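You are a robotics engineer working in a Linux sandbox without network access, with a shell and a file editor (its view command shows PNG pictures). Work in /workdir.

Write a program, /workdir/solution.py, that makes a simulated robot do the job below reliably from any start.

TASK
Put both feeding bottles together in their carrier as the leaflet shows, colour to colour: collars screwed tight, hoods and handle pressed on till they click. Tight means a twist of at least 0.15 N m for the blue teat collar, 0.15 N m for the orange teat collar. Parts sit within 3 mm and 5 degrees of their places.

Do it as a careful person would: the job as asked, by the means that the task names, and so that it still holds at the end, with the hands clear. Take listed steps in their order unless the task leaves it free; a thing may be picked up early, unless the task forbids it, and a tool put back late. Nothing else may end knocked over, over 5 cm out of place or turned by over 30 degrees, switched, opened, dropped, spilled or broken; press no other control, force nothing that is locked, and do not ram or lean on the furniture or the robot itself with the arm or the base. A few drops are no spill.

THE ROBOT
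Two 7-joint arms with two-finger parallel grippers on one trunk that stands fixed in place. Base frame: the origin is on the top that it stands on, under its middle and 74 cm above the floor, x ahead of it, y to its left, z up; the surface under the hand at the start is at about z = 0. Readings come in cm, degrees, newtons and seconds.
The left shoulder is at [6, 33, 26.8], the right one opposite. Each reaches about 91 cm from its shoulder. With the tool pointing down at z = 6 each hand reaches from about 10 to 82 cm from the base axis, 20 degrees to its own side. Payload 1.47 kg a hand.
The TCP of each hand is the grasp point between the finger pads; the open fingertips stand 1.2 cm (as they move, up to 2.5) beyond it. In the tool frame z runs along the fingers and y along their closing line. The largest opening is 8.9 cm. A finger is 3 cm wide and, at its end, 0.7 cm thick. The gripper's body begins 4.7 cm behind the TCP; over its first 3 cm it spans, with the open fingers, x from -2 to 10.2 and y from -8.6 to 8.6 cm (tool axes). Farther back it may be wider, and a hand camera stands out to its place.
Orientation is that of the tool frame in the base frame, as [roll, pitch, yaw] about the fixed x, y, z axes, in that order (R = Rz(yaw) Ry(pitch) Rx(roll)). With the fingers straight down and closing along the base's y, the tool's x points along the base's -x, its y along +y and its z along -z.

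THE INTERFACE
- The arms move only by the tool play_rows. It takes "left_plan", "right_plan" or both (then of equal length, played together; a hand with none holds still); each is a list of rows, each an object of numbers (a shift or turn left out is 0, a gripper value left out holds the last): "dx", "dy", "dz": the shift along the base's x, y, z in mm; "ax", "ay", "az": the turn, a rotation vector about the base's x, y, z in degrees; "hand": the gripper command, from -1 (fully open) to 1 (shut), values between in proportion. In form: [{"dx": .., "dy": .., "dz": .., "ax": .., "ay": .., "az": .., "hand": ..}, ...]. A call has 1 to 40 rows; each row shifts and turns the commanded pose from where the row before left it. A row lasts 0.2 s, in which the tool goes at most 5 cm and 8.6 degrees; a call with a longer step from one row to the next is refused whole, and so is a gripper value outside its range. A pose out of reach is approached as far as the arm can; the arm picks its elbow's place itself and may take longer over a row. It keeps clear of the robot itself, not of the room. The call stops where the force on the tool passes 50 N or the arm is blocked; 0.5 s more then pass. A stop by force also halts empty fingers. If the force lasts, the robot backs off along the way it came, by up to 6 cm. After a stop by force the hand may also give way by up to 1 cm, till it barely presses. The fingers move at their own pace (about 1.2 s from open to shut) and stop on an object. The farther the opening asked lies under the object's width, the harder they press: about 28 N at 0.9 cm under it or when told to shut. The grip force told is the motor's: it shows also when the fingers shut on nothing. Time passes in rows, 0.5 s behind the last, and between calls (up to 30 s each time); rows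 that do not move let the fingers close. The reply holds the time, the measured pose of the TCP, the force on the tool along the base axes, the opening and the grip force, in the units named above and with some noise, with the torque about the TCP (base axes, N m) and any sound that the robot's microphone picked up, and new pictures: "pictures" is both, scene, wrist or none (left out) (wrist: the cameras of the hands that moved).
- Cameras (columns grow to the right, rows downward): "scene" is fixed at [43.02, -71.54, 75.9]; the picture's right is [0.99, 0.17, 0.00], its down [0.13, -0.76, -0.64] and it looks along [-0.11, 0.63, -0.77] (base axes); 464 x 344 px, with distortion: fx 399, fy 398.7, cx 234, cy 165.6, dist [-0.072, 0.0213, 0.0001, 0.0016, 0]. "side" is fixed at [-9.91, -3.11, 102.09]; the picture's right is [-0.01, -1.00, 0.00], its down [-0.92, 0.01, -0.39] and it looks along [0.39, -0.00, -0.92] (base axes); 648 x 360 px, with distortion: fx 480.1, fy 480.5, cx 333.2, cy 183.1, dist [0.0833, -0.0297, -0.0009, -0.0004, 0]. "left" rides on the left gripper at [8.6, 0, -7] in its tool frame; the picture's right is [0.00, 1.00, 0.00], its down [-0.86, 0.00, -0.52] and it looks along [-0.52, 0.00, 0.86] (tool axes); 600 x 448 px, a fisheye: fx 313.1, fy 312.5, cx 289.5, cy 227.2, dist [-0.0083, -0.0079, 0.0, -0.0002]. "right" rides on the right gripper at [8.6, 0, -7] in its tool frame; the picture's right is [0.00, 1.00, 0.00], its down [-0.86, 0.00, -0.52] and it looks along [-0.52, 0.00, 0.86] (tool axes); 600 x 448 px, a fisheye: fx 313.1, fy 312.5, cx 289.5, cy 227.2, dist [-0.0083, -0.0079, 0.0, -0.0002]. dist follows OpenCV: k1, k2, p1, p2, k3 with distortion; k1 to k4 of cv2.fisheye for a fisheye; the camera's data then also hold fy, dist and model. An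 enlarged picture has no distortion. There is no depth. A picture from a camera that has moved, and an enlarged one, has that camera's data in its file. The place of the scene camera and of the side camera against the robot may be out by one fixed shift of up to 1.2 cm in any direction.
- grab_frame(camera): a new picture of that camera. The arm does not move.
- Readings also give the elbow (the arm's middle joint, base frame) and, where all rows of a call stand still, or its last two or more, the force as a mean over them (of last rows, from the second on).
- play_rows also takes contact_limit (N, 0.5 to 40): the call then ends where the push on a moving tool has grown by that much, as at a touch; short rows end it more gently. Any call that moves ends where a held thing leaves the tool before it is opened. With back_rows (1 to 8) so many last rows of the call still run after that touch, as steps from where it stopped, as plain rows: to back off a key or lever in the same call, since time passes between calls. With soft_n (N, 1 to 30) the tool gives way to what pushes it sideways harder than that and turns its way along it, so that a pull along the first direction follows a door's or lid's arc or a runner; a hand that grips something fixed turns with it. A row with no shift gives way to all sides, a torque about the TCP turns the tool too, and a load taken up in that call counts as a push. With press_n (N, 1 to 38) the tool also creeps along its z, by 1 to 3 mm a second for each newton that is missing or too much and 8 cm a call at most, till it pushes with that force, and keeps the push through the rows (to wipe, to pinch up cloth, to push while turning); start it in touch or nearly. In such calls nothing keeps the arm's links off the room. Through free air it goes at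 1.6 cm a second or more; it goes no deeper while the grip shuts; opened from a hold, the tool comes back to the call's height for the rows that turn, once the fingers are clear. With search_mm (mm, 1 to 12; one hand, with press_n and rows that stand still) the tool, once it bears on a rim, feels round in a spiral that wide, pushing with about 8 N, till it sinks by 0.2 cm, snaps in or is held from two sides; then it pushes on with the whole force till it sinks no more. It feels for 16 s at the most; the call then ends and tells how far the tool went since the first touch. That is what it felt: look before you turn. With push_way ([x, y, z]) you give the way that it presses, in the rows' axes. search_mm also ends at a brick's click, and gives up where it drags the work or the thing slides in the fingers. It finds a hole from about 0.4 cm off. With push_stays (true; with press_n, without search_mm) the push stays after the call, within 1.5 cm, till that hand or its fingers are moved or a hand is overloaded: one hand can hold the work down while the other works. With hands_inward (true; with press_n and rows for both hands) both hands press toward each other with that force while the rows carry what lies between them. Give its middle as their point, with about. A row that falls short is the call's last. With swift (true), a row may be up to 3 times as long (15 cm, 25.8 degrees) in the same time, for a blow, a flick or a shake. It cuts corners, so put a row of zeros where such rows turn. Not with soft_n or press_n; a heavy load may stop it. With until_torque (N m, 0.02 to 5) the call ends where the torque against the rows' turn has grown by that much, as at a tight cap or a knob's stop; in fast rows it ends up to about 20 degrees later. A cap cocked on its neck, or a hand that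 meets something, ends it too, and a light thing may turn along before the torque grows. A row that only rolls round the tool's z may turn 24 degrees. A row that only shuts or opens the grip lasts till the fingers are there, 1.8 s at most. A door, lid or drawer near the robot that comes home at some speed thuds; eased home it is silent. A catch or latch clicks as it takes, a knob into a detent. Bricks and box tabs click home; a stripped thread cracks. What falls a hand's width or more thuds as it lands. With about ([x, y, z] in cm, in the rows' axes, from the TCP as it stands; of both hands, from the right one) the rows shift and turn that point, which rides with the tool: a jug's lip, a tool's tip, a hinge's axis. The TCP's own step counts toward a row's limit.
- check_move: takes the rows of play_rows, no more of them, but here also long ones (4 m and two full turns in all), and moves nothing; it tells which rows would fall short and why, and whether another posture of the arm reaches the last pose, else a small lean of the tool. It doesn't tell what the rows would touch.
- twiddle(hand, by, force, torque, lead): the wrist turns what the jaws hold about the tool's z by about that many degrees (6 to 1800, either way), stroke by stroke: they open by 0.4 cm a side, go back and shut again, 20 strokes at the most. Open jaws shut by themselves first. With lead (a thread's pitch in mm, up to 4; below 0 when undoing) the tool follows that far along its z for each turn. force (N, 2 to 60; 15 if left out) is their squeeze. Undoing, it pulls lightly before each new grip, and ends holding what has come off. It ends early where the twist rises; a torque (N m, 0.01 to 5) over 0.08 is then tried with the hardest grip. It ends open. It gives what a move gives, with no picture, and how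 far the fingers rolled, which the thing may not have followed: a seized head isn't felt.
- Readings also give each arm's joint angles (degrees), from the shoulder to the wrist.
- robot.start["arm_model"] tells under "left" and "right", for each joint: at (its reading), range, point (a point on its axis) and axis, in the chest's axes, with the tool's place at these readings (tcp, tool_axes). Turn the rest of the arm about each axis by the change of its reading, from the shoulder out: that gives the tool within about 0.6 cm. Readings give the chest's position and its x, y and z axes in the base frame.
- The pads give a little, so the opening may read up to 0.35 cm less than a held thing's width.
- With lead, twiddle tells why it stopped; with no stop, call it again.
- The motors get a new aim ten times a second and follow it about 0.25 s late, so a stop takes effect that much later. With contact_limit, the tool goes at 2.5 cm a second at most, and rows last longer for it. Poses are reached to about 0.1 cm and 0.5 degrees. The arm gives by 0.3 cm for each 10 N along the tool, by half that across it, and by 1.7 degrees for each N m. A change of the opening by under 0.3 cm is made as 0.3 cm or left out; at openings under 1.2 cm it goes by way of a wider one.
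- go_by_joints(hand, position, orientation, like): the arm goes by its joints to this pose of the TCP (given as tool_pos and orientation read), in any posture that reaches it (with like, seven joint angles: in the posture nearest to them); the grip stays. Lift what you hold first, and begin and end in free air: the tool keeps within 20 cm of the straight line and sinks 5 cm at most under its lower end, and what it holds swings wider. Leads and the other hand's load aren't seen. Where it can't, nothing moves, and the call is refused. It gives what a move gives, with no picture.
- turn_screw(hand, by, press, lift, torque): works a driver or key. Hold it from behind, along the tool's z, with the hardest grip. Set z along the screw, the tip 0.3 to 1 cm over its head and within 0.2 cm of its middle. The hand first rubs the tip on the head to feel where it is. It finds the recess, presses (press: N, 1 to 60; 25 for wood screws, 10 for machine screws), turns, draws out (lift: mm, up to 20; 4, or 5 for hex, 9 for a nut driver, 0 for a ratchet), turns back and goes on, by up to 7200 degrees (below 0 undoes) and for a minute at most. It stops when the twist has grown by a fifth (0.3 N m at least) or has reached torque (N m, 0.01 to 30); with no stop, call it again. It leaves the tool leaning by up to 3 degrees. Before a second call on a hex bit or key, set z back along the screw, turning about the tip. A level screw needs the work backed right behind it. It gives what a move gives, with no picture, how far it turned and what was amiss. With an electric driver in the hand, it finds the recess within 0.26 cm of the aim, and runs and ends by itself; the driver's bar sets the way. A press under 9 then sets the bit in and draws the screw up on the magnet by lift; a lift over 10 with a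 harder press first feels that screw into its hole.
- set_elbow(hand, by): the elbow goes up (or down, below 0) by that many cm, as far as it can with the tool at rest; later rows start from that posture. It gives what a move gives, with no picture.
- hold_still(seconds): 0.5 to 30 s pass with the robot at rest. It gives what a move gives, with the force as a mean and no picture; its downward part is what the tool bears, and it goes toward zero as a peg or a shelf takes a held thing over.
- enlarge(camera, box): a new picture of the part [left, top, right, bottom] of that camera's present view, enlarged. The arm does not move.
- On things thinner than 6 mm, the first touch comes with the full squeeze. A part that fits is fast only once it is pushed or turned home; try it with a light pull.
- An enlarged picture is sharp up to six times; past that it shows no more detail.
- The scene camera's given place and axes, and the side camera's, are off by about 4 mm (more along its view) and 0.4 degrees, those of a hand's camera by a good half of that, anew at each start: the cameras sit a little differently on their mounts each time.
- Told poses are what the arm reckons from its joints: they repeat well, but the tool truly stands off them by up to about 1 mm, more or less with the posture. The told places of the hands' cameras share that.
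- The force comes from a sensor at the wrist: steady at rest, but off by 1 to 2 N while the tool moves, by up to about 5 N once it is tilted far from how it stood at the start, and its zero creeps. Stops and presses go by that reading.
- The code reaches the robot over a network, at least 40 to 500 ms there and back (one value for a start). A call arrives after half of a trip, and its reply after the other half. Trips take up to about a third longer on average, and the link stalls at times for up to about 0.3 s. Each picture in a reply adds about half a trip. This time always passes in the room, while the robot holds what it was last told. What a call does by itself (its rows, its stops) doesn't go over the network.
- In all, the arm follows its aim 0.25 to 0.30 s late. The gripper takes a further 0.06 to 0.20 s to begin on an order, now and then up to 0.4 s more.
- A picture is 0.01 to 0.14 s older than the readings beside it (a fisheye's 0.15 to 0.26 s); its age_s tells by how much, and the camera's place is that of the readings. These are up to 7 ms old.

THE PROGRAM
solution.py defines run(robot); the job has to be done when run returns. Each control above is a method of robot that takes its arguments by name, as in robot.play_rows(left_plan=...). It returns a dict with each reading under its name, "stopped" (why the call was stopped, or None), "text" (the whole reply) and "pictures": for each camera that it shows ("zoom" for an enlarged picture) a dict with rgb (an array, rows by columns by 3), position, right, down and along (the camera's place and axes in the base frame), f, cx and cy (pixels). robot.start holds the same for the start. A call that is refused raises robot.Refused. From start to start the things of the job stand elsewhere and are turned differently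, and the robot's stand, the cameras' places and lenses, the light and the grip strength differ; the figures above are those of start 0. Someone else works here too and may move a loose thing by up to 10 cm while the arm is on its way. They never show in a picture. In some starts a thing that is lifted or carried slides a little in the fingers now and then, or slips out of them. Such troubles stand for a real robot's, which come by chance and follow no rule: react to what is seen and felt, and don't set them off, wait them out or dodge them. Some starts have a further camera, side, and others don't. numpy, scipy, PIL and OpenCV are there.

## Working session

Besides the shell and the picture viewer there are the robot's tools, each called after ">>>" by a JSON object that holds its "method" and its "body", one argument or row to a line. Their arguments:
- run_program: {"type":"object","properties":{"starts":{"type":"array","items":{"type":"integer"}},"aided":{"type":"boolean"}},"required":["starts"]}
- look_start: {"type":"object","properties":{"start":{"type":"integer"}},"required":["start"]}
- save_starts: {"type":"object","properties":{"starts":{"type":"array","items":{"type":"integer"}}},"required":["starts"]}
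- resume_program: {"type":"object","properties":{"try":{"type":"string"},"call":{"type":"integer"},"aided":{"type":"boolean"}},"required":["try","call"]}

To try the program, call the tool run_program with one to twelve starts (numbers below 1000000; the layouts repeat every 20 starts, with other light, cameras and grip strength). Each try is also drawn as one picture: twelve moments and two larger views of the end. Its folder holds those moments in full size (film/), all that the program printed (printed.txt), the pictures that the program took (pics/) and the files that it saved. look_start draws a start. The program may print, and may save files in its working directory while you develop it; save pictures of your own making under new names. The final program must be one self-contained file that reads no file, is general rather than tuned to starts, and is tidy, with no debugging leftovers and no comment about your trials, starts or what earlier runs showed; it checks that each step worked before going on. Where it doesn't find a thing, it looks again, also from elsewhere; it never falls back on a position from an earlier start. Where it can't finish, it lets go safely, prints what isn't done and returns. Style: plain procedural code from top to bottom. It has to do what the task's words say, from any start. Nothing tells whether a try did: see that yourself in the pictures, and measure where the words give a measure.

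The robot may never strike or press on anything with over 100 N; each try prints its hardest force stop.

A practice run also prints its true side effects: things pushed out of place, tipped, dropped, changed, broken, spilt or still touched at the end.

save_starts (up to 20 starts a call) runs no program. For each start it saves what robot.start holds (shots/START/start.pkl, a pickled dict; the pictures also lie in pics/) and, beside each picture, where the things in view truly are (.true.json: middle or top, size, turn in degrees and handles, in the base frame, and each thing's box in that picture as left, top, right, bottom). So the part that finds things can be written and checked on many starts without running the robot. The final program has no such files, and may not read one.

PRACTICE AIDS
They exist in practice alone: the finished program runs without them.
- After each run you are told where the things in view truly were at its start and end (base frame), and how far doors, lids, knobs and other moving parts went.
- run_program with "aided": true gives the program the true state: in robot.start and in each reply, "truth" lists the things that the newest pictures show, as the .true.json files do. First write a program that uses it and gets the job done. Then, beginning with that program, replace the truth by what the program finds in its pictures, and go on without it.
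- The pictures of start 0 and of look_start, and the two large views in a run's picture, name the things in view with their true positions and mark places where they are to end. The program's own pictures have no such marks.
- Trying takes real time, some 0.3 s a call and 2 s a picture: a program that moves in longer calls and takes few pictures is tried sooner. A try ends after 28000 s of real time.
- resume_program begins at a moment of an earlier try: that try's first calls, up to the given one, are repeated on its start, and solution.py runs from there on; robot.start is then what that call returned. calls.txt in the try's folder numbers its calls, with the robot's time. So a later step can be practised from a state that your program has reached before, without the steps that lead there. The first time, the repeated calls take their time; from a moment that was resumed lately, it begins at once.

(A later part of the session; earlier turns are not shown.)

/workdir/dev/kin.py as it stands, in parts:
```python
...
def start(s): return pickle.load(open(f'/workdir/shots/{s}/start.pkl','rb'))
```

```bash
cd /workdir && awk '/choose_hold/{c++} c>=2' runs/021_start33/log.txt | cut -c1-260 | head -70; echo ------; grep -n -B12 -A6 LEANT runs/021_start35/log.txt | cut -c1-300 | head -60; grep -n "^21[01]\|#21[01]" runs/021_start35/log.txt | cut -c1-600
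```

```text
 = choose_hold(orange collar) -> (right,280,110) 
>> take_hold(right orange 280)
  #254 t524 l n3  p[18.09, 1.84, 20.02] o[0.1, 144.2] F[-0.4, 0.0, 0.9] Tz0.01 w6.47/0 J[82, -25, -13, 145, -6, 59, -141]  
  #255 t527 l go_by_joints n0  p[33.02, 46.03, 32.04] o[-0.2, -0.1] F[-0.6, -0.1, 0.4] Tz0.00 w6.47/0 J[-25, -35, 0, 133, 0, 82, -25]  
  #256 go_by_joints REFUSED it found no way there; nothing moved
  #257 t536 r n36  p[19.33, -4.88, 18.49] o[54.0, -79.8] F[0.0, -0.1, 0.9] Tz-0.01 w7.25/0 J[28, -51, 12, 176, 79, 55, 67]  
  #258 t537 r n4  p[19.3, -4.87, 18.37] o[54.0, -79.9] F[0.2, 0.0, 0.9] Tz0.02 w7.25/0 J[28, -50, 12, 176, 79, 55, 67]  {'right hand out of reach, approached as far as the arm can': "row 1 (row 1: the arm would meet the robot's body; short by 2.4 cm and 0.0 de
<< take_hold(right orange 280) -> False 
  #259 t538 r n2  p[19.31, -4.87, 18.38] o[54.0, -79.8] F[0.0, -0.1, 0.7] Tz-0.02 w7.25/0 J[28, -50, 12, 176, 79, 55, 67]  
  #260 t539 r n5  p[19.4, -5.06, 18.57] o[54.0, -79.8] F[0.3, 0.1, 0.9] Tz0.03 w7.25/0 J[28, -51, 12, 176, 78, 55, 67]  {'right hand out of reach, approached as far as the arm can': "row 1 (row 1: the arm would meet the robot's body; short by 1.4 cm and 0.0 de
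 = choose_hold(orange collar) -> (right,280,110) 
>> take_hold(right orange 280)
  #261 go_by_joints REFUSED it found no way there; nothing moved
  #262 t542 r n9  p[19.32, -4.85, 18.42] o[53.9, -80.5] F[-0.1, -0.1, 1.1] Tz-0.02 w7.25/0 J[28, -50, 12, 176, 79, 55, 67]  
  #263 t542 r n4  p[19.31, -4.88, 18.12] o[53.9, -80.5] F[0.2, -0.2, 0.9] Tz0.01 w7.25/0 J[28, -49, 12, 176, 79, 55, 66]  {'right hand out of reach, approached as far as the arm can': "row 1 (row 1: the arm would meet the robot's body; short by 2.2 cm and 0.0 
<< take_hold(right orange 280) -> False 
  #264 t544 r n2  p[19.32, -4.89, 18.13] o[53.9, -80.5] F[0.1, -0.1, 0.7] Tz-0.03 w7.25/0 J[28, -49, 12, 176, 79, 55, 66]  
  #265 t544 r n5  p[19.38, -5.08, 18.23] o[53.9, -80.5] F[0.3, -0.2, 1.1] Tz0.02 w7.25/0 J[28, -50, 12, 176, 79, 55, 67]  {'right hand out of reach, approached as far as the arm can': "row 1 (row 1: the arm would meet the robot's body; short by 1.5 cm and 0.0 
 = choose_hold(orange collar) -> (right,280,110) 
>> take_hold(right orange 280)
  #266 go_by_joints REFUSED it found no way there; nothing moved
  #267 t547 r n9  p[19.31, -4.76, 18.53] o[54.0, -79.8] F[0.1, -0.2, 0.8] Tz0.00 w7.25/0 J[29, -50, 12, 176, 79, 55, 67]  
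  #268 t548 r n4  p[19.29, -4.74, 18.35] o[54.0, -79.9] F[0.2, 0.0, 0.8] Tz0.01 w7.25/0 J[29, -50, 12, 176, 80, 55, 67]  {'right hand out of reach, approached as far as the arm can': "row 1 (row 1: the arm would meet the robot's body; short by 2.3 cm and 0.0 d
<< take_hold(right orange 280) -> False 
  #269 t549 r n2  p[19.3, -4.75, 18.36] o[54.0, -79.8] F[0.1, -0.1, 0.8] Tz0.01 w7.25/0 J[29, -50, 12, 176, 80, 55, 67]  
  #270 t550 r n5  p[19.38, -5.05, 18.43] o[54.0, -79.8] F[0.4, 0.2, 0.8] Tz0.04 w7.25/0 J[28, -51, 12, 177, 79, 55, 67]  {'right hand out of reach, approached as far as the arm can': "row 1 (row 1: the arm would meet the robot's body; short by 1.4 cm and 0.0 d
 = choose_hold(orange collar) -> (right,280,110) 
>> take_hold(right orange 280)
  #271 go_by_joints REFUSED it found no way there; nothing moved
  #272 t553 r n9  p[19.32, -4.81, 18.52] o[53.9, -80.0] F[0.1, 0.1, 1.1] Tz0.00 w7.25/0 J[28, -50, 12, 176, 78, 56, 67]  
  #273 t554 r n4  p[19.3, -4.8, 18.11] o[53.9, -80.0] F[0.1, -0.2, 0.7] Tz-0.01 w7.25/0 J[28, -49, 12, 176, 79, 55, 66]  {'right hand out of reach, approached as far as the arm can': "row 1 (row 1: the arm would meet the robot's body; short by 2.1 cm and 0.0 d
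<< take_hold(right orange 280) -> False 
  #274 t555 r n2  p[19.31, -4.81, 18.11] o[53.9, -80.0] F[0.1, -0.1, 0.8] Tz-0.03 w7.25/0 J[28, -49, 12, 176, 79, 55, 66]  
  #275 t556 r n5  p[19.35, -5.06, 18.32] o[54.0, -80.0] F[0.2, 0.1, 0.7] Tz0.02 w7.25/0 J[28, -50, 11, 176, 78, 56, 67]  {'right hand out of reach, approached as far as the arm can': "row 1 (row 1: the arm would meet the robot's body; short by 1.4 cm and 0.0 d
!! tighten(orange collar) Unfinished('the orange collar is not tight')
  #276 t558 r go_by_joints n0  p[32.97, -46.1, 32.02] o[0.2, 0.0] F[0.0, -0.1, 0.0] Tz0.00 w7.25/0 J[-25, -35, 0, 133, 0, 82, -25]  
real 1197 cpu 30
------
358:  #210 t432 l n4  p[18.3, 1.93, 21.24] o[53.2, 79.4] F[0.7, 0.0, 0.5] Tz-0.06 w7.20/0 J[63, -50, -10, 174, 64, 31, 83]  {'the left forearm leant on something, up to 48 N': '', 'hardest press of base, trunk or arm so far': '48 N'}
359:  #211 t434 l go_by_joints n0  p[18.75, 13.81, 21.5] o[-14.7, 70.2] F[0.4, 0.0, 0.7] Tz0.03 w7.20/0 J[62, -40, 3, 152, -8, 78, 137]  {'the left forearm leant on something, up to 52 N': '', 'hardest press of base, trunk or arm so far': '52 N'}
```

```bash
cd /workdir && sed -n 318,366p runs/021_start35/log.txt | cut -c1-230; grep -h -A12 ">> take_hold" runs/021_start*/log.txt | grep -E "take_hold\(|go_by_joints" | grep -E "o\[5[34]|>> take" | cut -c1-200
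```

```text
 = locate_stack(blue) -> 0.86 ERR bottle 0.06 0.02 -0.00 tilt 0/0
  #184 t373 r n2  p[17.66, -4.78, 19.17] o[-0.3, -136.8] F[0.6, -0.7, -0.7] Tz-0.01 w6.44/0 J[83, -31, -15, 151, -9, 60, -147]  
  #185 t377 r n18 {'contact_limit': 6} p[17.49, -4.73, 12.73] o[-0.1, -137.3] F[0.6, -0.8, -0.4] Tz-0.01 w6.44/0 J[83, -24, -16, 157, -9, 46, -147]  
  #186 t379 r n2  p[17.49, -4.73, 12.73] o[-0.1, -137.3] F[0.6, -0.8, -0.3] Tz-0.02 w4.77/10 J[83, -24, -16, 157, -9, 46, -147]  
  #187 t384 r n22 {'press_n': 4} p[17.49, -4.71, 12.65] o[0.4, -80.4] F[0.7, -1.0, 3.8] Tz0.00 w4.77/9 J[27, -31, 41, 157, 27, 50, 127]  
  #188 t386 r n2  p[17.49, -4.72, 12.65] o[0.4, -80.5] F[0.7, -0.7, -0.4] Tz-0.02 w6.40/0 J[27, -31, 41, 157, 27, 50, 127]  
>> tighten(blue collar)
 = choose_hold(blue collar) -> (left,80,280) 
>> take_hold(left blue 80)
  #189 t387 r n3  p[17.41, -4.8, 21.25] o[0.1, -80.1] F[0.7, -0.8, -1.0] Tz0.00 w6.40/0 J[27, -39, 34, 147, 23, 68, 126]  
  #190 t391 r go_by_joints n0  p[32.95, -46.0, 31.99] o[0.0, 0.0] F[0.8, -0.8, -0.3] Tz-0.01 w6.40/0 J[-25, -35, 0, 133, 0, 82, -25]  
  #191 t393 l n1  p[33.01, 42.99, 32.02] o[-0.1, 0.2] F[0.4, 0.0, 0.7] Tz0.01 w7.24/0 J[-19, -37, 0, 134, 0, 82, -19]  
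  #192 t395 l go_by_joints n0  p[18.71, 1.92, 18.46] o[54.1, 80.1] F[0.7, 0.0, 0.4] Tz-0.07 w7.24/0 J[71, -45, -16, 174, 73, 23, 71]  
  #193 t397 l n4  p[18.84, 1.9, 10.86] o[54.1, 80.0] F[0.8, 0.1, 0.6] Tz-0.07 w7.24/0 J[79, -23, -28, 170, 105, 28, 32]  
  #194 t398 l n1 {'pictures': 'wrist'} p[18.82, 1.89, 10.89] o[54.1, 80.0] F[0.7, 0.0, 0.6] Tz-0.07 w7.24/0 J[79, -24, -28, 170, 105, 28, 32]  
 = locate_carrier() -> True ERR carrier -0.12 0.02 0.00 tilt 0/0
 = locate_stack(blue) -> 0.68 ERR bottle -0.12 0.07 0.00 tilt 0/0
  #195 t399 l n3  p[18.13, 0.12, 9.29] o[53.8, 79.9] F[0.9, 0.0, 0.5] Tz-0.08 w7.24/0 J[81, -15, -26, 167, 114, 32, 26]  
  #196 t402 l n13 {'contact_limit': 7} p[17.53, -3.53, 6.83] o[53.9, 79.8] F[0.8, 0.0, 0.6] Tz-0.08 w7.24/0 J[84, -2, -23, 161, 125, 38, 20]  
  #197 t404 l n2  p[17.56, -3.51, 6.85] o[53.9, 79.9] F[0.9, -0.0, 0.8] Tz-0.07 w5.21/27 J[84, -2, -23, 161, 125, 38, 20]  
<< take_hold(left blue 80) -> True 
>> twist_tight(right left blue collar 280)
  #198 t408 r go_by_joints n0  p[17.44, -4.73, 20.98] o[-0.2, -79.9] F[0.7, -1.1, -0.8] Tz0.00 w6.40/0 J[63, -32, 4, 149, 2, 62, 145]  
  #199 t409 r n1 {'pictures': 'wrist'} p[17.43, -4.72, 20.98] o[-0.1, -79.9] F[0.8, -1.0, -0.8] Tz-0.01 w6.40/0 J[63, -32, 4, 149, 2, 62, 145]  
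 = locate_carrier() -> True ERR carrier -0.03 -0.06 0.00 tilt 0/0
 = locate_stack(blue) -> 0.81 ERR bottle -0.06 -0.05 0.00 tilt 0/0
  #200 t411 r n2  p[17.3, -4.76, 20.18] o[-0.2, -79.9] F[0.5, -0.8, -0.4] Tz0.00 w6.40/0 J[63, -31, 4, 150, 2, 61, 145]  
  #201 t415 r n20 {'contact_limit': 6} p[17.31, -4.77, 12.81] o[0.3, -80.4] F[0.9, -0.9, -0.7] Tz0.00 w6.40/0 J[62, -24, 5, 158, 4, 46, 145]  
  #202 t418 r n2  p[17.36, -4.76, 12.84] o[0.3, -80.4] F[1.4, -0.9, -0.3] Tz0.05 w4.77/27 J[62, -24, 5, 158, 4, 46, 145]  
  #203 t418 r n19 {'until_torque': 0.12} p[17.34, -4.76, 12.84] o[0.3, -80.6] F[0.7, -0.3, 0.0] Tz0.03 w4.77/28 J[62, -24, 6, 158, 4, 46, 145] STOP stopped in row 2 (right hand): the torque grew by the amount asked; the commanded 
  #204 t420 r n5  p[17.33, -4.76, 12.84] o[0.3, -81.4] F[0.1, -0.7, -0.4] Tz0.41 w4.77/27 J[61, -24, 6, 158, 4, 46, 146]  
  #205 t422 r n2  p[17.33, -4.76, 12.84] o[0.3, -81.9] F[0.6, -0.7, -0.6] Tz-0.01 w6.48/0 J[61, -24, 6, 158, 4, 46, 146]  
  #206 t423 r n4  p[17.29, -4.79, 22.84] o[0.4, -81.9] F[0.6, -0.8, -0.8] Tz-0.01 w6.48/0 J[62, -33, 5, 147, 3, 66, 146]  
<< twist_tight(right left blue collar 280) -> 0.41 
  #207 t427 r go_by_joints n0  p[32.98, -46.05, 32.04] o[-0.2, 0.1] F[0.4, -0.7, -0.7] Tz-0.01 w6.48/0 J[-25, -35, 0, 133, 0, 81, -25]  
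  #208 t429 l n2  p[17.55, -3.53, 6.84] o[53.9, 79.7] F[0.5, -0.1, 0.6] Tz-0.04 w7.20/0 J[84, -2, -23, 161, 125, 38, 20]  
  #209 t430 l n5  p[18.59, 2.09, 10.91] o[53.9, 79.7] F[0.6, -0.1, 0.6] Tz-0.04 w7.20/0 J[78, -24, -26, 171, 104, 28, 33]  
>> fit_part(orange collar)
>> fetch(orange collar)
 = choose_grasp(orange collar) -> (left,70,-15) 
  #210 t432 l n4  p[18.3, 1.93, 21.24] o[53.2, 79.4] F[0.7, 0.0, 0.5] Tz-0.06 w7.20/0 J[63, -50, -10, 174, 64, 31, 83]  {'the left forearm leant on something, up to 48 N': '', 'hardest press of base, trunk or arm so far': '48 N'}
  #211 t434 l go_by_joints n0  p[18.75, 13.81, 21.5] o[-14.7, 70.2] F[0.4, 0.0, 0.7] Tz0.03 w7.20/0 J[62, -40, 3, 152, -8, 78, 137]  {'the left forearm leant on something, up to 52 N': '', 'hardest press of base, trunk or arm so f
  #212 t436 l n5  p[18.65, 13.87, 7.81] o[-15.2, 69.8] F[0.4, 0.0, 0.8] Tz0.02 w7.20/0 J[60, -24, 4, 166, -11, 48, 143]  {'hardest press of base, trunk or arm so far': '52 N'}
  #213 t437 l n1 {'pictures': 'wrist'} p[18.66, 13.88, 7.82] o[-15.1, 69.8] F[0.4, 0.1, 0.8] Tz0.02 w7.20/0 J[60, -24, 4, 166, -11, 48, 143]  {'hardest press of base, trunk or arm so far': '52 N'}
 = locate_part(orange collar) -> True ERR collar -0.13 -0.00 -0.00 tilt 0/0
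  #214 t438 l n2  p[18.54, 13.88, 6.51] o[-15.2, 69.8] F[0.3, 0.1, 0.9] Tz0.03 w7.20/0 J[60, -21, 5, 167, -12, 45, 144]  {'hardest press of base, trunk or arm so far': '52 N'}
  #215 t441 l n9 {'contact_limit': 5} p[18.55, 13.81, 3.48] o[-15.2, 70.4] F[0.4, 0.0, 0.9] Tz0.03 w7.20/0 J[57, -13, 6, 167, -15, 37, 147]  {'hardest press of base, trunk or arm so far': '52 N'}
  #216 t442 l n1 {'pictures': 'wrist'} p[18.55, 13.81, 3.48] o[-15.2, 70.4] F[0.4, 0.0, 0.9] Tz0.03 w7.20/0 J[57, -13, 6, 168, -15, 37, 147]  {'hardest press of base, trunk or arm so far': '52 N'}
 = locate_part(orange collar) -> True ERR collar -0.15 0.01 0.00 tilt 0/0
>> take_hold(left blue 80)
  #186 t400 l go_by_joints n0  p[24.49, 10.38, 18.49] o[53.9, 80.1] F[0.3, -0.5, 0.2] Tz-0.02 w7.20/0 J[26, -43, -10, 172, 58, 57, 62]  
>> take_hold(right orange 270)
  #259 t577 r go_by_joints n0  p[32.46, -9.6, 18.49] o[54.1, -90.1] F[1.6, -3.1, 0.0] Tz0.20 w7.17/0 J[29, -27, -12, 162, 68, 49, 57]  
>> take_hold(left blue 90)
  #187 t367 l go_by_joints n0  p[40.99, 5.75, 18.49] o[54.0, 90.0] F[-0.8, -0.4, 0.3] Tz0.13 w7.25/0 J[23, -7, -4, 144, 74, 51, 54]  
>> take_hold(right orange 270)
  #252 t513 r go_by_joints n0  p[30.34, -11.51, 18.48] o[53.9, -90.1] F[2.2, -0.5, -1.4] Tz0.27 w7.17/0 J[26, -35, -12, 167, 63, 50, 60]  
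>> take_hold(left blue 100)
  #190 t382 l go_by_joints n0  p[34.25, 14.13, 18.55] o[54.0, 99.8] F[-0.3, -0.1, 0.0] Tz0.03 w7.16/0 J[21, -33, -12, 166, 67, 47, 60]  
>> take_hold(left orange 150)
  #254 t517 l go_by_joints n0  p[23.02, 1.45, 21.53] o[54.0, 150.1] F[-0.3, 0.1, 0.0] Tz0.01 w7.20/0 J[56, -43, 15, 170, -68, 24, -79]  
>> take_hold(right blue 280)
  #182 t394 r go_by_joints n0  p[28.41, 7.05, 21.49] o[54.1, -79.9] F[-0.4, -0.8, 0.1] Tz-0.04 w7.19/0 J[59, -14, -10, 147, 80, 37, 63]  
>> take_hold(right orange 270)
  #252 t552 r go_by_joints n0  p[38.33, 6.0, 18.47] o[54.0, -90.0] F[-0.4, -0.7, 0.1] Tz-0.02 w7.25/0 J[40, -1, -1, 138, 87, 38, 57]  
>> take_hold(left blue 90)
  #184 t394 l go_by_joints n0  p[33.91, 1.44, 18.42] o[54.1, 90.2] F[0.7, -0.1, -0.3] Tz-0.08 w7.20/0 J[46, -16, -12, 153, 82, 39, 56]  
>> take_hold(right orange 270)
  #251 t539 r go_by_joints n0  p[43.63, -17.72, 18.46] o[53.8, -90.0] F[-1.0, -0.7, 0.0] Tz-0.12 w7.20/0 J[1, -5, -4, 141, 61, 66, 49]  
>> take_hold(left blue 90)
  #185 t400 l go_by_joints n0  p[26.4, 11.67, 18.57] o[53.8, 90.4] F[0.2, -0.6, -0.1] Tz-0.02 w7.24/0 J[22, -47, -7, 175, 61, 53, 66]  
>> take_hold(right orange 270)
  #256 t550 r go_by_joints n0  p[36.82, -6.51, 18.46] o[54.1, -90.0] F[1.3, -0.3, -0.4] Tz0.16 w7.20/0 J[30, -15, -9, 152, 74, 48, 54]  
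>> take_hold(left blue 40)
  #185 t416 l go_by_joints n0  p[30.33, 15.14, 18.49] o[54.0, 39.7] F[-0.3, -1.1, -0.1] Tz-0.09 w7.25/0 J[7, -1, 0, 135, 36, 89, 32]  
>> take_hold(right orange 270)
  #255 t585 r go_by_joints n0  p[33.79, -2.94, 18.53] o[54.1, -89.9] F[-0.3, 0.6, -0.5] Tz-0.05 w7.20/0 J[44, -18, -13, 155, 79, 40, 57]  
>> take_hold(left blue 100)
  #184 t402 l go_by_joints n0  p[32.16, 14.6, 18.47] o[53.8, 100.0] F[0.1, 0.1, -0.6] Tz-0.01 w7.16/0 J[20, -39, -11, 170, 64, 48, 63]  
>> take_hold(right orange 260)
  #253 t553 r go_by_joints n0  p[32.77, -9.77, 18.53] o[54.2, -100.1] F[-0.6, 0.5, -0.2] Tz-0.09 w7.21/0 J[38, -34, -15, 167, 74, 35, 63]  
>> take_hold(left blue 90)
  #189 t391 l go_by_joints n0  p[30.1, 26.97, 18.45] o[54.1, 89.9] F[0.2, 0.1, 0.1] Tz-0.04 w7.16/0 J[-19, -26, -9, 159, 43, 80, 42]  
>> take_hold(right orange 270)
  #254 t530 r go_by_joints n0  p[41.18, 12.9, 18.5] o[54.1, -90.5] F[0.6, -0.3, -0.6] Tz0.10 w7.16/0 J[40, 10, 4, 124, 88, 34, 61]  
>> take_hold(right blue 280)
  #189 t386 r go_by_joints n0  p[30.03, -2.26, 22.98] o[53.8, -79.9] F[0.0, 0.1, 0.5] Tz0.00 w7.20/0 J[42, -26, -10, 155, 65, 49, 66]  
>> take_hold(right orange 280)
>> take_hold(right orange 280)
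>> take_hold(right orange 280)
>> take_hold(right orange 280)
>> take_hold(left blue 80)
  #192 t395 l go_by_joints n0  p[18.71, 1.92, 18.46] o[54.1, 80.1] F[0.7, 0.0, 0.4] Tz-0.07 w7.24/0 J[71, -45, -16, 174, 73, 23, 71]  
>> take_hold(left orange 70)
  #256 t536 l go_by_joints n0  p[29.59, -2.8, 38.0] o[53.9, 69.9] F[0.6, 0.0, 0.7] Tz-0.05 w7.16/0 J[40, -25, -6, 131, 54, 67, 85]  {'hardest press of base, trunk or arm so far': '52 N'}
>> take_hold(left blue 80)
  #192 t378 l go_by_joints n0  p[22.67, 4.67, 18.49] o[54.0, 80.5] F[1.4, 0.7, 0.7] Tz-0.16 w7.15/0 J[48, -40, -11, 171, 69, 41, 65]  
>> take_hold(right orange 260)
  #265 t550 r go_by_joints n0  p[31.08, -13.15, 18.5] o[54.1, -100.0] F[0.5, 0.0, -0.3] Tz0.06 w7.20/0 J[24, -42, -10, 172, 67, 44, 65]  
```

```bash
cd /workdir && ls runs/021_start35/ runs/021_start35/film | head -40; python3 - <<'E'
import pickle,numpy as np
s=pickle.load(open('shots/0/start.pkl','rb'))
m=s['arm_model']['left']
for k in m: print(k, np.round(np.array(m[k]),2).tolist())
E
```

```text
runs/021_start35/:
calls.txt
film
film.png
log.txt
pics
printed.txt
rec.pkl
solution.py

runs/021_start35/film:
00_0s.png
01_34s.png
02_57s.png
03_90s.png
04_115s.png
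05_161s.png
06_203s.png
07_315s.png
08_398s.png
09_550s.png
10_643s.png
11_716s.png
at [38.82, -17.21, -15.03, 124.57, -4.61, 72.14, -154.07]
range [[-175.0, 175.0], [-116.0, 118.0], [-175.0, 175.0], [-3.0, 181.0], [-175.0, 175.0], [-95.0, 178.0], [-175.0, 175.0]]
point [[6.0, 33.0, 0.0], [6.0, 33.0, 0.0], [-0.75, 38.43, 27.99], [3.87, 36.46, 29.49], [35.61, 21.77, 26.34], [35.61, 21.77, 26.34], [42.45, 18.46, 16.64]]
axis [[0.0, 0.0, -1.0], [0.63, 0.78, 0.0], [0.23, -0.19, -0.96], [0.41, 0.91, -0.08], [-0.86, 0.42, 0.31], [0.44, 0.9, -0.0], [0.0, 0.0, 1.0]]Traceback (most recent call last):
    return bound(*args, **kwds)
numpy._core._exceptions._UFuncOutputCastingError: Cannot cast ufunc 'multiply' output from dtype('float64') to dtype('bool') with casting rule 'same_kind'

During handling of the above exception, another exception occurred:

Traceback (most recent call last):
  File "<stdin>", line 4, in <module>
numpy._core._exceptions._UFuncOutputCastingError: Cannot cast ufunc 'multiply' output from dtype('float64') to dtype('bool') with casting rule 'same_kind'
```

```bash
cd /workdir && cat > tmp/e1.py <<'E'
import pickle,sys,glob,numpy as np
np.set_printoptions(precision=1,suppress=True)
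rec=pickle.load(open('runs/021_start35/rec.pkl','rb'))
for i in list(range(191,198))+list(range(208,213)):
    n,k,r=rec[i]
    print(i,n,r['left_elbow'],r['left_tool_pos'],[int(x) for x in r['left_joint angles']])
print(rec[210][2]['text'][:1500])
for d in sorted(glob.glob('runs/021_start*')):
    rec=pickle.load(open(d+'/rec.pkl','rb'))
    out=[]
    for h,s in (('left',1),('right',-1)):
        e=np.array([r[h+'_elbow'] for n,k,r in rec if isinstance(r,dict) and h+'_elbow' in r])
        j=np.array([r[h+'_joint angles'] for n,k,r in rec if isinstance(r,dict) and h+'_elbow' in r])
        out.append('%s elbow maxy %.1f minx %.1f minz %.1f J4max %.0f J2min %.0f'%(h,(s*e[:,1]).max(),e[:,0].min(),e[:,2].min(),j[:,3].max(),j[:,1].min()))
    print(d,*out,sep=' | ')
E
python3 tmp/e1.py
```

```text
191 play_rows [-7.09, 28.58, 53.22] [33.01, 42.99, 32.02] [-19, -37, 0, 134, 0, 82, -19]
192 go_by_joints [1.89, 49.99, 50.91] [18.71, 1.92, 18.46] [71, -45, -16, 174, 73, 23, 71]
193 play_rows [7.1, 41.0, 55.5] [18.84, 1.9, 10.86] [79, -23, -28, 170, 105, 28, 32]
194 play_rows [6.99, 41.01, 55.5] [18.82, 1.89, 10.89] [79, -24, -28, 170, 105, 28, 32]
195 play_rows [7.9, 36.7, 56.3] [18.13, 0.12, 9.29] [81, -15, -26, 167, 114, 32, 26]
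196 play_rows [8.5, 29.71, 56.3] [17.53, -3.53, 6.83] [84, -2, -23, 161, 125, 38, 20]
197 play_rows [8.5, 29.71, 56.3] [17.56, -3.51, 6.85] [84, -2, -23, 161, 125, 38, 20]
208 play_rows [8.51, 29.7, 56.32] [17.55, -3.53, 6.84] [84, -2, -23, 161, 125, 38, 20]
209 play_rows [6.69, 41.21, 55.41] [18.59, 2.09, 10.91] [78, -24, -26, 171, 104, 28, 33]
210 play_rows [-1.79, 50.7, 49.49] [18.3, 1.93, 21.24] [63, -50, -10, 174, 64, 31, 83]
211 go_by_joints [-1.11, 45.98, 52.6] [18.75, 13.81, 21.5] [62, -40, 3, 152, -8, 78, 137]
212 play_rows [2.09, 38.99, 55.7] [18.65, 13.87, 7.81] [60, -24, 4, 166, -11, 48, 143]
time_s: 432.3
left_tool_pos: [18.3, 1.93, 21.24]
left_orientation: [-179.7, 53.2, 79.4]
left_ft_force: [0.7, 0.0, 0.5]
left_torque: [0.09, 0.07, -0.06]
left_grip_width: 7.2
left_grasp_force: 0.1
left_joint angles: [63.5, -50.4, -10.0, 174.2, 64.2, 31.4, 83.8]
left_elbow: [-1.79, 50.7, 49.49]
right_tool_pos: [33.02, -46.04, 31.96]
right_orientation: [-180.0, -0.2, 0.1]
right_ft_force: [0.6, -0.6, -0.6]
right_torque: [0.09, 0.1, 0.0]
right_grip_width: 6.48
right_grasp_force: 0.0
right_joint angles: [-25.4, -35.4, -0.3, 133.3, -0.1, 81.9, -25.7]
right_elbow: [-5.5, -27.6, 53.69]
left joints allow a turn about the tool's z of: [70.0, -100.0]
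the left forearm leant on something, up to 48 N
chest position: [0.01, -0.01, 26.78]
chest axes: [[1.0, -0.0001, -0.0004], [0.0001, 1.0, 0.0006], [0.0004, -0.0006, 1.0]]
hardest press of base, trunk or arm so far: 48 N
runs/021_start18 | left elbow maxy 41.1 minx -13.6 minz 48.8 J4max 172 J2min -53 | right elbow maxy 38.5 minx -13.6 minz 48.8 J4max 167 J2min -52
runs/021_start19 | left elbow maxy 47.1 minx -13.7 minz 48.8 J4max 167 J2min -53 | right elbow maxy 49.5 minx -13.7 minz 46.3 J4max 168 J2min -57
runs/021_start21 | left elbow maxy 46.1 minx -16.0 minz 45.8 J4max 172 J2min -58 | right elbow maxy 41.9 minx -13.6 minz 48.8 J4max 172 J2min -52
runs/021_start23 | left elbow maxy 42.3 minx -13.7 minz 48.7 J4max 170 J2min -53 | right elbow maxy 44.3 minx -13.7 minz 48.8 J4max 170 J2min -53
runs/021_start25 | left elbow maxy 37.2 minx -13.8 minz 48.7 J4max 166 J2min -53 | right elbow maxy 42.8 minx -13.6 minz 48.8 J4max 169 J2min -53
runs/021_start26 | left elbow maxy 51.9 minx -13.6 minz 48.8 J4max 175 J2min -53 | right elbow maxy 40.4 minx -13.8 minz 46.1 J4max 167 J2min -57
runs/021_start29 | left elbow maxy 49.7 minx -13.6 minz 48.8 J4max 170 J2min -52 | right elbow maxy 45.0 minx -14.5 minz 44.9 J4max 172 J2min -61
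runs/021_start31 | left elbow maxy 50.2 minx -13.8 minz 48.7 J4max 171 J2min -53 | right elbow maxy 45.2 minx -13.7 minz 48.6 J4max 168 J2min -53
runs/021_start32 | left elbow maxy 40.4 minx -13.7 minz 48.8 J4max 172 J2min -53 | right elbow maxy 46.2 minx -13.7 minz 40.0 J4max 170 J2min -53
runs/021_start33 | left elbow maxy 51.4 minx -13.6 minz 48.7 J4max 172 J2min -53 | right elbow maxy 44.9 minx -13.7 minz 46.0 J4max 177 J2min -58
runs/021_start35 | left elbow maxy 50.7 minx -14.4 minz 44.3 J4max 175 J2min -55 | right elbow maxy 51.4 minx -14.5 minz 48.0 J4max 172 J2min -55
runs/021_start37 | left elbow maxy 45.5 minx -13.6 minz 40.9 J4max 172 J2min -53 | right elbow maxy 40.7 minx -13.6 minz 48.8 J4max 173 J2min -52
```

View /workdir/runs/021_start35/film/08_398s.png

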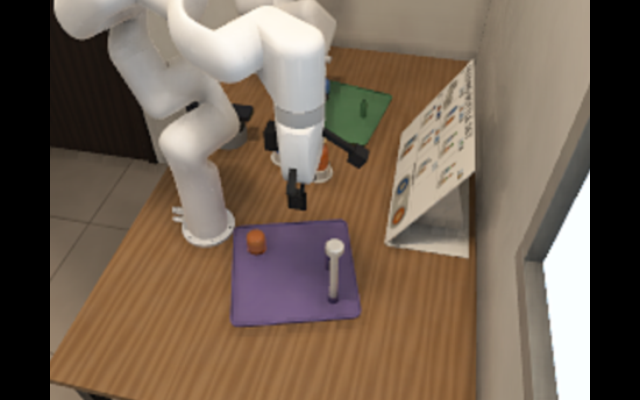

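```bash
cd /workdir && cat > tmp/e2.py <<'E'
import pickle,sys,glob,numpy as np,re
for d in sorted(glob.glob('runs/%s_start*'%sys.argv[1])):
    rec=pickle.load(open(d+'/rec.pkl','rb'))
    ctx={};cur=''
    for l in open(d+'/log.txt'):
        if l.startswith('>>'): cur=l[3:].strip()[:30]
        m=re.match(r'  #(\d+)',l)
        if m: ctx[int(m.group(1))]=cur
    last={}
    park={}
    for i,(n,k,r) in enumerate(rec):
        if not isinstance(r,dict): continue
        for h,s in (('left',1),('right',-1)):
            if n=='go_by_joints' and k['hand']==h and abs(k['position'][0]-33)<0.01 and abs(k['position'][2]-32)<0.01: park[h]=abs(k['position'][1])+14
    for i,(n,k,r) in enumerate(rec):
        if not isinstance(r,dict) or 'left_elbow' not in r: continue
        for h,s in (('left',1),('right',-1)):
            y=s*r[h+'_elbow'][1]; j=r[h+'_joint angles']
            if (y>46.5 or j[3]>172.5) and last.get(h)!=ctx.get(i):
                last[h]=ctx.get(i)
                print(d[9:],h,'edge>=%.0f'%park.get(h,0),'#%d'%i,n[:4],ctx.get(i),'ey %.1f'%y,np.round(r[h+'_tool_pos']).astype(int),np.round(r[h+'_orientation'][1:]).astype(int),[int(x) for x in j])
E
python3 tmp/e2.py 021
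```

```text
start19 left edge>=60 #1 play survey() ey 47.0 [39 24 33] [  0 180] [66, -35, -38, 124, -21, 85, -144]
start19 right edge>=60 #45 go_b fetch(orange bottle) ey 49.5 [ 32 -37  23] [  0 170] [39, -57, -37, 150, -30, 81, -148]
start19 right edge>=60 #53 play aim(right orange bottle) ey 49.1 [ 32 -37  32] [  0 170] [42, -54, -30, 136, -24, 93, -148]
start26 left edge>=60 #1 play survey() ey 51.9 [39 25 33] [  0 180] [81, -46, -45, 123, -30, 92, -134]
start26 left edge>=60 #185 go_b take_hold(left blue 90) ey 40.6 [26 12 19] [54 90] [22, -47, -7, 175, 61, 53, 66]
start26 left edge>=60 #208 play twist_tight(right left blue co ey 34.1 [27 12 11] [54 90] [11, -25, 5, 174, 82, 54, 39]
start26 left edge>=60 #209 play fetch(orange collar) ey 35.1 [26 12 19] [54 90] [8, -46, 4, 173, 67, 63, 61]
start29 left edge>=60 #1 play survey() ey 49.7 [35 31 35] [   0 -180] [55, -46, -31, 128, -22, 93, -148]
start31 left edge>=60 #1 play survey() ey 50.2 [37 28 33] [  0 180] [65, -44, -37, 127, -25, 90, -142]
start33 left edge>=60 #1 play survey() ey 50.5 [40 24 33] [   0 -180] [80, -42, -44, 123, -28, 90, -135]
start33 right edge>=60 #257 play take_hold(right orange 280) ey 41.4 [19 -5 18] [ 54 -80] [28, -51, 12, 176, 79, 55, 67]
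start35 right edge>=60 #1 play survey() ey 51.4 [ 38 -27  31] [  0 180] [72, -45, -41, 128, -28, 88, -138]
start35 left edge>=57 #192 go_b take_hold(left blue 80) ey 50.0 [19  2 18] [54 80] [71, -45, -16, 174, 73, 23, 71]
start35 left edge>=57 #210 play fetch(orange collar) ey 50.7 [18  2 21] [53 79] [63, -50, -10, 174, 64, 31, 83]
start37 right edge>=60 #265 go_b take_hold(right orange 260) ey 40.4 [ 31 -13  18] [  54 -100] [24, -42, -10, 172, 67, 44, 65]
start37 right edge>=60 #289 play fetch(blue hood) ey 40.4 [ 31 -13  18] [  54 -100] [24, -42, -10, 173, 67, 44, 65]
```

```bash
cd /workdir && cat tmp/p1.py; cat dev/ed.py; cat dev/vis.py | head -60; cat dev/mk.sh; python3 - <<'E'
import json,glob
for s in range(20):
    t=json.load(open(glob.glob(f'shots/{s}/pics/*scene.true.json')[0])) if glob.glob(f'shots/{s}/pics/*scene.true.json') else None
    if t is None: print(glob.glob(f'shots/{s}/*')); break
    t=t if isinstance(t,list) else t['things']
    print(s,[(x['centre'][:2],x.get('turn')) for x in t if 'carrier' in x['name'] and 'handle' not in x['name']])
E
```

```text
import sys; sys.path.insert(0,'/workdir/dev')
from fits import *
# lying parts: how often a grasp is found, for random places and headings
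rng=np.random.default_rng(0)
from collections import Counter
for c,job,v in cases(['018_start0','018_start4'],['locate_part']):
    t=job.things[c['arg'][0]]
    if c['n']==getattr(rng,'x',-9)+3 or getattr(job,'skip',0): continue
    if t.bottle=='blue' or v['tool'][0][2]<posts_of(t.kind,t.pose)[:,2].max()+4: continue
    job.edges={'left':62,'right':66}; home=t.pose[0]; seat=seat_of(job,t); out=[]
    for k in range(8):
        s=rng.uniform(0,0.8); p=home+(seat-home)*s+rng.normal(0,3,3); fr,hh,_=stances_of(t.kind,True)[1+rng.integers(24)]
        t.pose=(np.r_[p[:2],hh]-fr[:,2]*(1,1,0)*SHAPES[t.kind]['height']/2,fr)
        if clearance(part_balls(t.kind,t.pose)[None],obstacles(job,[t.name]))[0]<0: continue
        t0=time.time()
        try: h,a,l=choose_grasp(job,t); g=grasp_pose(t,a,l); out.append('%s%d:%.0f/%.0f'%(h[0],l,pose_costs(job,h,[g],GRIPS[t.kind][1]+2.4,obstacles(job,[t.name]))[0][0],placing_costs(job,h,t,compose(inverse(g),t.pose)).min()))
        except Unfinished: out.append('NO')
    print(v['run'],t.name,out,'%.1fs'%(time.time()-t0))
A,B,C,D,E,F=['/workdir/src/'+n for n in 'a_head.py b_see.py c_spot.py d_arm.py e_find.py f_work.py'.split()]
def sub(f,a,b):
    s=open(f).read(); assert s.count(a)==1,(f,a,s.count(a)); open(f,'w').write(s.replace(a,b))
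def between(f,a,b,new):
    s=open(f).read(); i=s.index(a); j=s.index(b,i) if b else len(s); open(f,'w').write(s[:i]+new+s[j:])
import sys,glob,pickle,time; sys.path.insert(0,'/workdir/dev')
import numpy as np,cv2
np.set_printoptions(precision=2,suppress=True,linewidth=200)
def load_src(G,files=None):
    for f in sorted(glob.glob('/workdir/src/*.py')): exec(compile(open(f).read(),f,'exec'),G)
load_src(globals())
NOMOUNT=(np.zeros(3),np.eye(3))
def view_of(f,mount=NOMOUNT,ref=None):
    p=pickle.load(open(f,'rb')) if isinstance(f,str) else f
    t=p['tool']; t=(t[0],t[1].as_matrix() if hasattr(t[1],'as_matrix') else t[1])
    v=make_view(p,table_colour(p['rgb']) if ref is None else ref,mount,t,p['w']); v['p']=p; return v
def draw(view,items,size=400,pad=12,label=''):
    P=[];C=[]
    for kind,pose,others in items:
        pts,tan=model_edges(view,model_of(kind) if isinstance(kind,str) else kind,pose,others)
        if not len(pts): continue
        g,f,_=measure_edges(view,pts,tan,2); P.append(project(view,pts)); C.append(f&(abs(g)<1))
    if not P: return np.zeros((size,size,3),np.uint8)
    P=np.concatenate(P);C=np.concatenate(C); c=(P.min(0)+P.max(0))/2; s=size/((P.max(0)-P.min(0)).max()+2*pad)
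    M=np.array([[s,0,size/2-s*c[0]],[0,s,size/2-s*c[1]]]); im=cv2.warpAffine(cv2.convertScaleAbs(view['p']['rgb'][:,:,::-1],alpha=1.3),M,(size,size),flags=cv2.INTER_CUBIC)
    for q,ok in zip(P*s+M[:,2],C): cv2.circle(im,tuple((q*8).round().astype(int)),8,(0,255,0) if ok else (0,0,255),-1,cv2.LINE_AA,3)
    cv2.putText(im,label,(3,13),0,0.45,(0,255,255),1); return im
def sheet(ims,cols,f='/workdir/tmp/m.png'):
    ims=list(ims)
    while len(ims)%cols: ims.append(ims[0]*0)
    cv2.imwrite(f,np.vstack([np.hstack(ims[i:i+cols]) for i in range(0,len(ims),cols)]))
KIND={'feeding bottle':'bottle','vent tube':'vent','teat':'teat','teat collar':'collar','bottle hood':'hood','carrier handle':'handle','bottle carrier':'carrier'}
def true_pose(t):
    k=KIND.get(t['name'].replace('blue ','').replace('orange ',''))
    return k,(np.array([*t['centre'][:2],t['foot_top_z'][0]],float),turn(UP,t['yaw']) if k=='carrier' else EYE)

def colour_of(t):
    n=t['name']; k=true_pose(t)[0]
    return 'blue' if n.startswith('blue') else 'orange' if n.startswith('orange') else {'vent':'green','teat':'tan'}.get(k,'white')
def rec_of(run): return pickle.load(open(f'/workdir/runs/{run}/rec.pkl','rb'))
def tool_of(r,h): return np.array(r[h+'_tool_pos']),Rotation.from_euler('xyz',r[h+'_orientation'],degrees=True).as_matrix()
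def views_of(run,mounts=None):
    out=[];ref={}
    for n,(name,k,r) in enumerate(rec_of(run)):
        if name=='start' or isinstance(r,str): continue
        for h,p in r.get('pictures',{}).items():
            if h in SIDES:
                ref.setdefault(h,table_colour(p['rgb'])); v=make_view(p,ref[h],(mounts or {}).get(h,HOME),tool_of(r,h),r[h+'_grip_width']); v.update(p=p,hand=h,n=n,truth=r.get('truth')); out.append(v)
    return out
def pic(run,ns,cols=3,s=1.0,f='/workdir/tmp/m.png'):
    R=rec_of(run); ims=[]
    for n in ns:
        for h,p in R[n][2]['pictures'].items():
            im=cv2.resize(cv2.convertScaleAbs(p['rgb'][:,:,::-1],alpha=1.25),None,fx=s,fy=s,interpolation=cv2.INTER_AREA if s<1 else cv2.INTER_CUBIC); cv2.putText(im,f'{run} #{n} {h}',(4,14),0,0.45,(0,255,255),1); ims.append(im)
    sheet(ims,cols,f)
def maskpic(v):
    C=dict(wood=(40,60,90),tray=(70,70,70),white=(255,255,255),green=(0,255,0),tan=(120,220,255),orange=(0,100,255),blue=(255,80,0)); im=np.zeros(v['tones'].shape,np.uint8)
    for k,c in C.items(): im[v['masks'][k]>0]=c
    return im
import json
def old_views(run):
    out=[];ref={}
    for f in sorted(glob.glob(f'/workdir/runs/{run}/pics/*.json')):
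        h=f[:-5].split('_')[-1]
        if h not in SIDES or '/000_' in f: continue
#!/bin/bash
cd /workdir; cat src/*.py dev/probe.py > solution.py; python3 -c "import ast;ast.parse(open('solution.py').read())" && echo built
0 [([27.1, -0.2], None)]
1 [([32.2, 2.7], None)]
2 [([38.8, -2.6], None)]
3 [([32.4, 13.3], None)]
4 [([24.5, 5.6], None)]
5 [([38.7, -7.9], None)]
6 [([31.7, 2.6], None)]
7 [([27.7, 1.2], None)]
8 [([27.8, 9.7], None)]
9 [([28.9, 6.8], None)]
10 [([30.4, -2.4], None)]
11 [([33.6, 2.4], None)]
12 [([35.3, 19.7], None)]
13 [([23.6, 3.0], None)]
14 [([35.9, -2.3], None)]
15 [([22.6, -7.0], None)]
16 [([29.7, -3.8], None)]
17 [([26.7, -4.3], None)]
18 [([27.7, 0.6], None)]
19 [([35.5, -2.8], None)]
```

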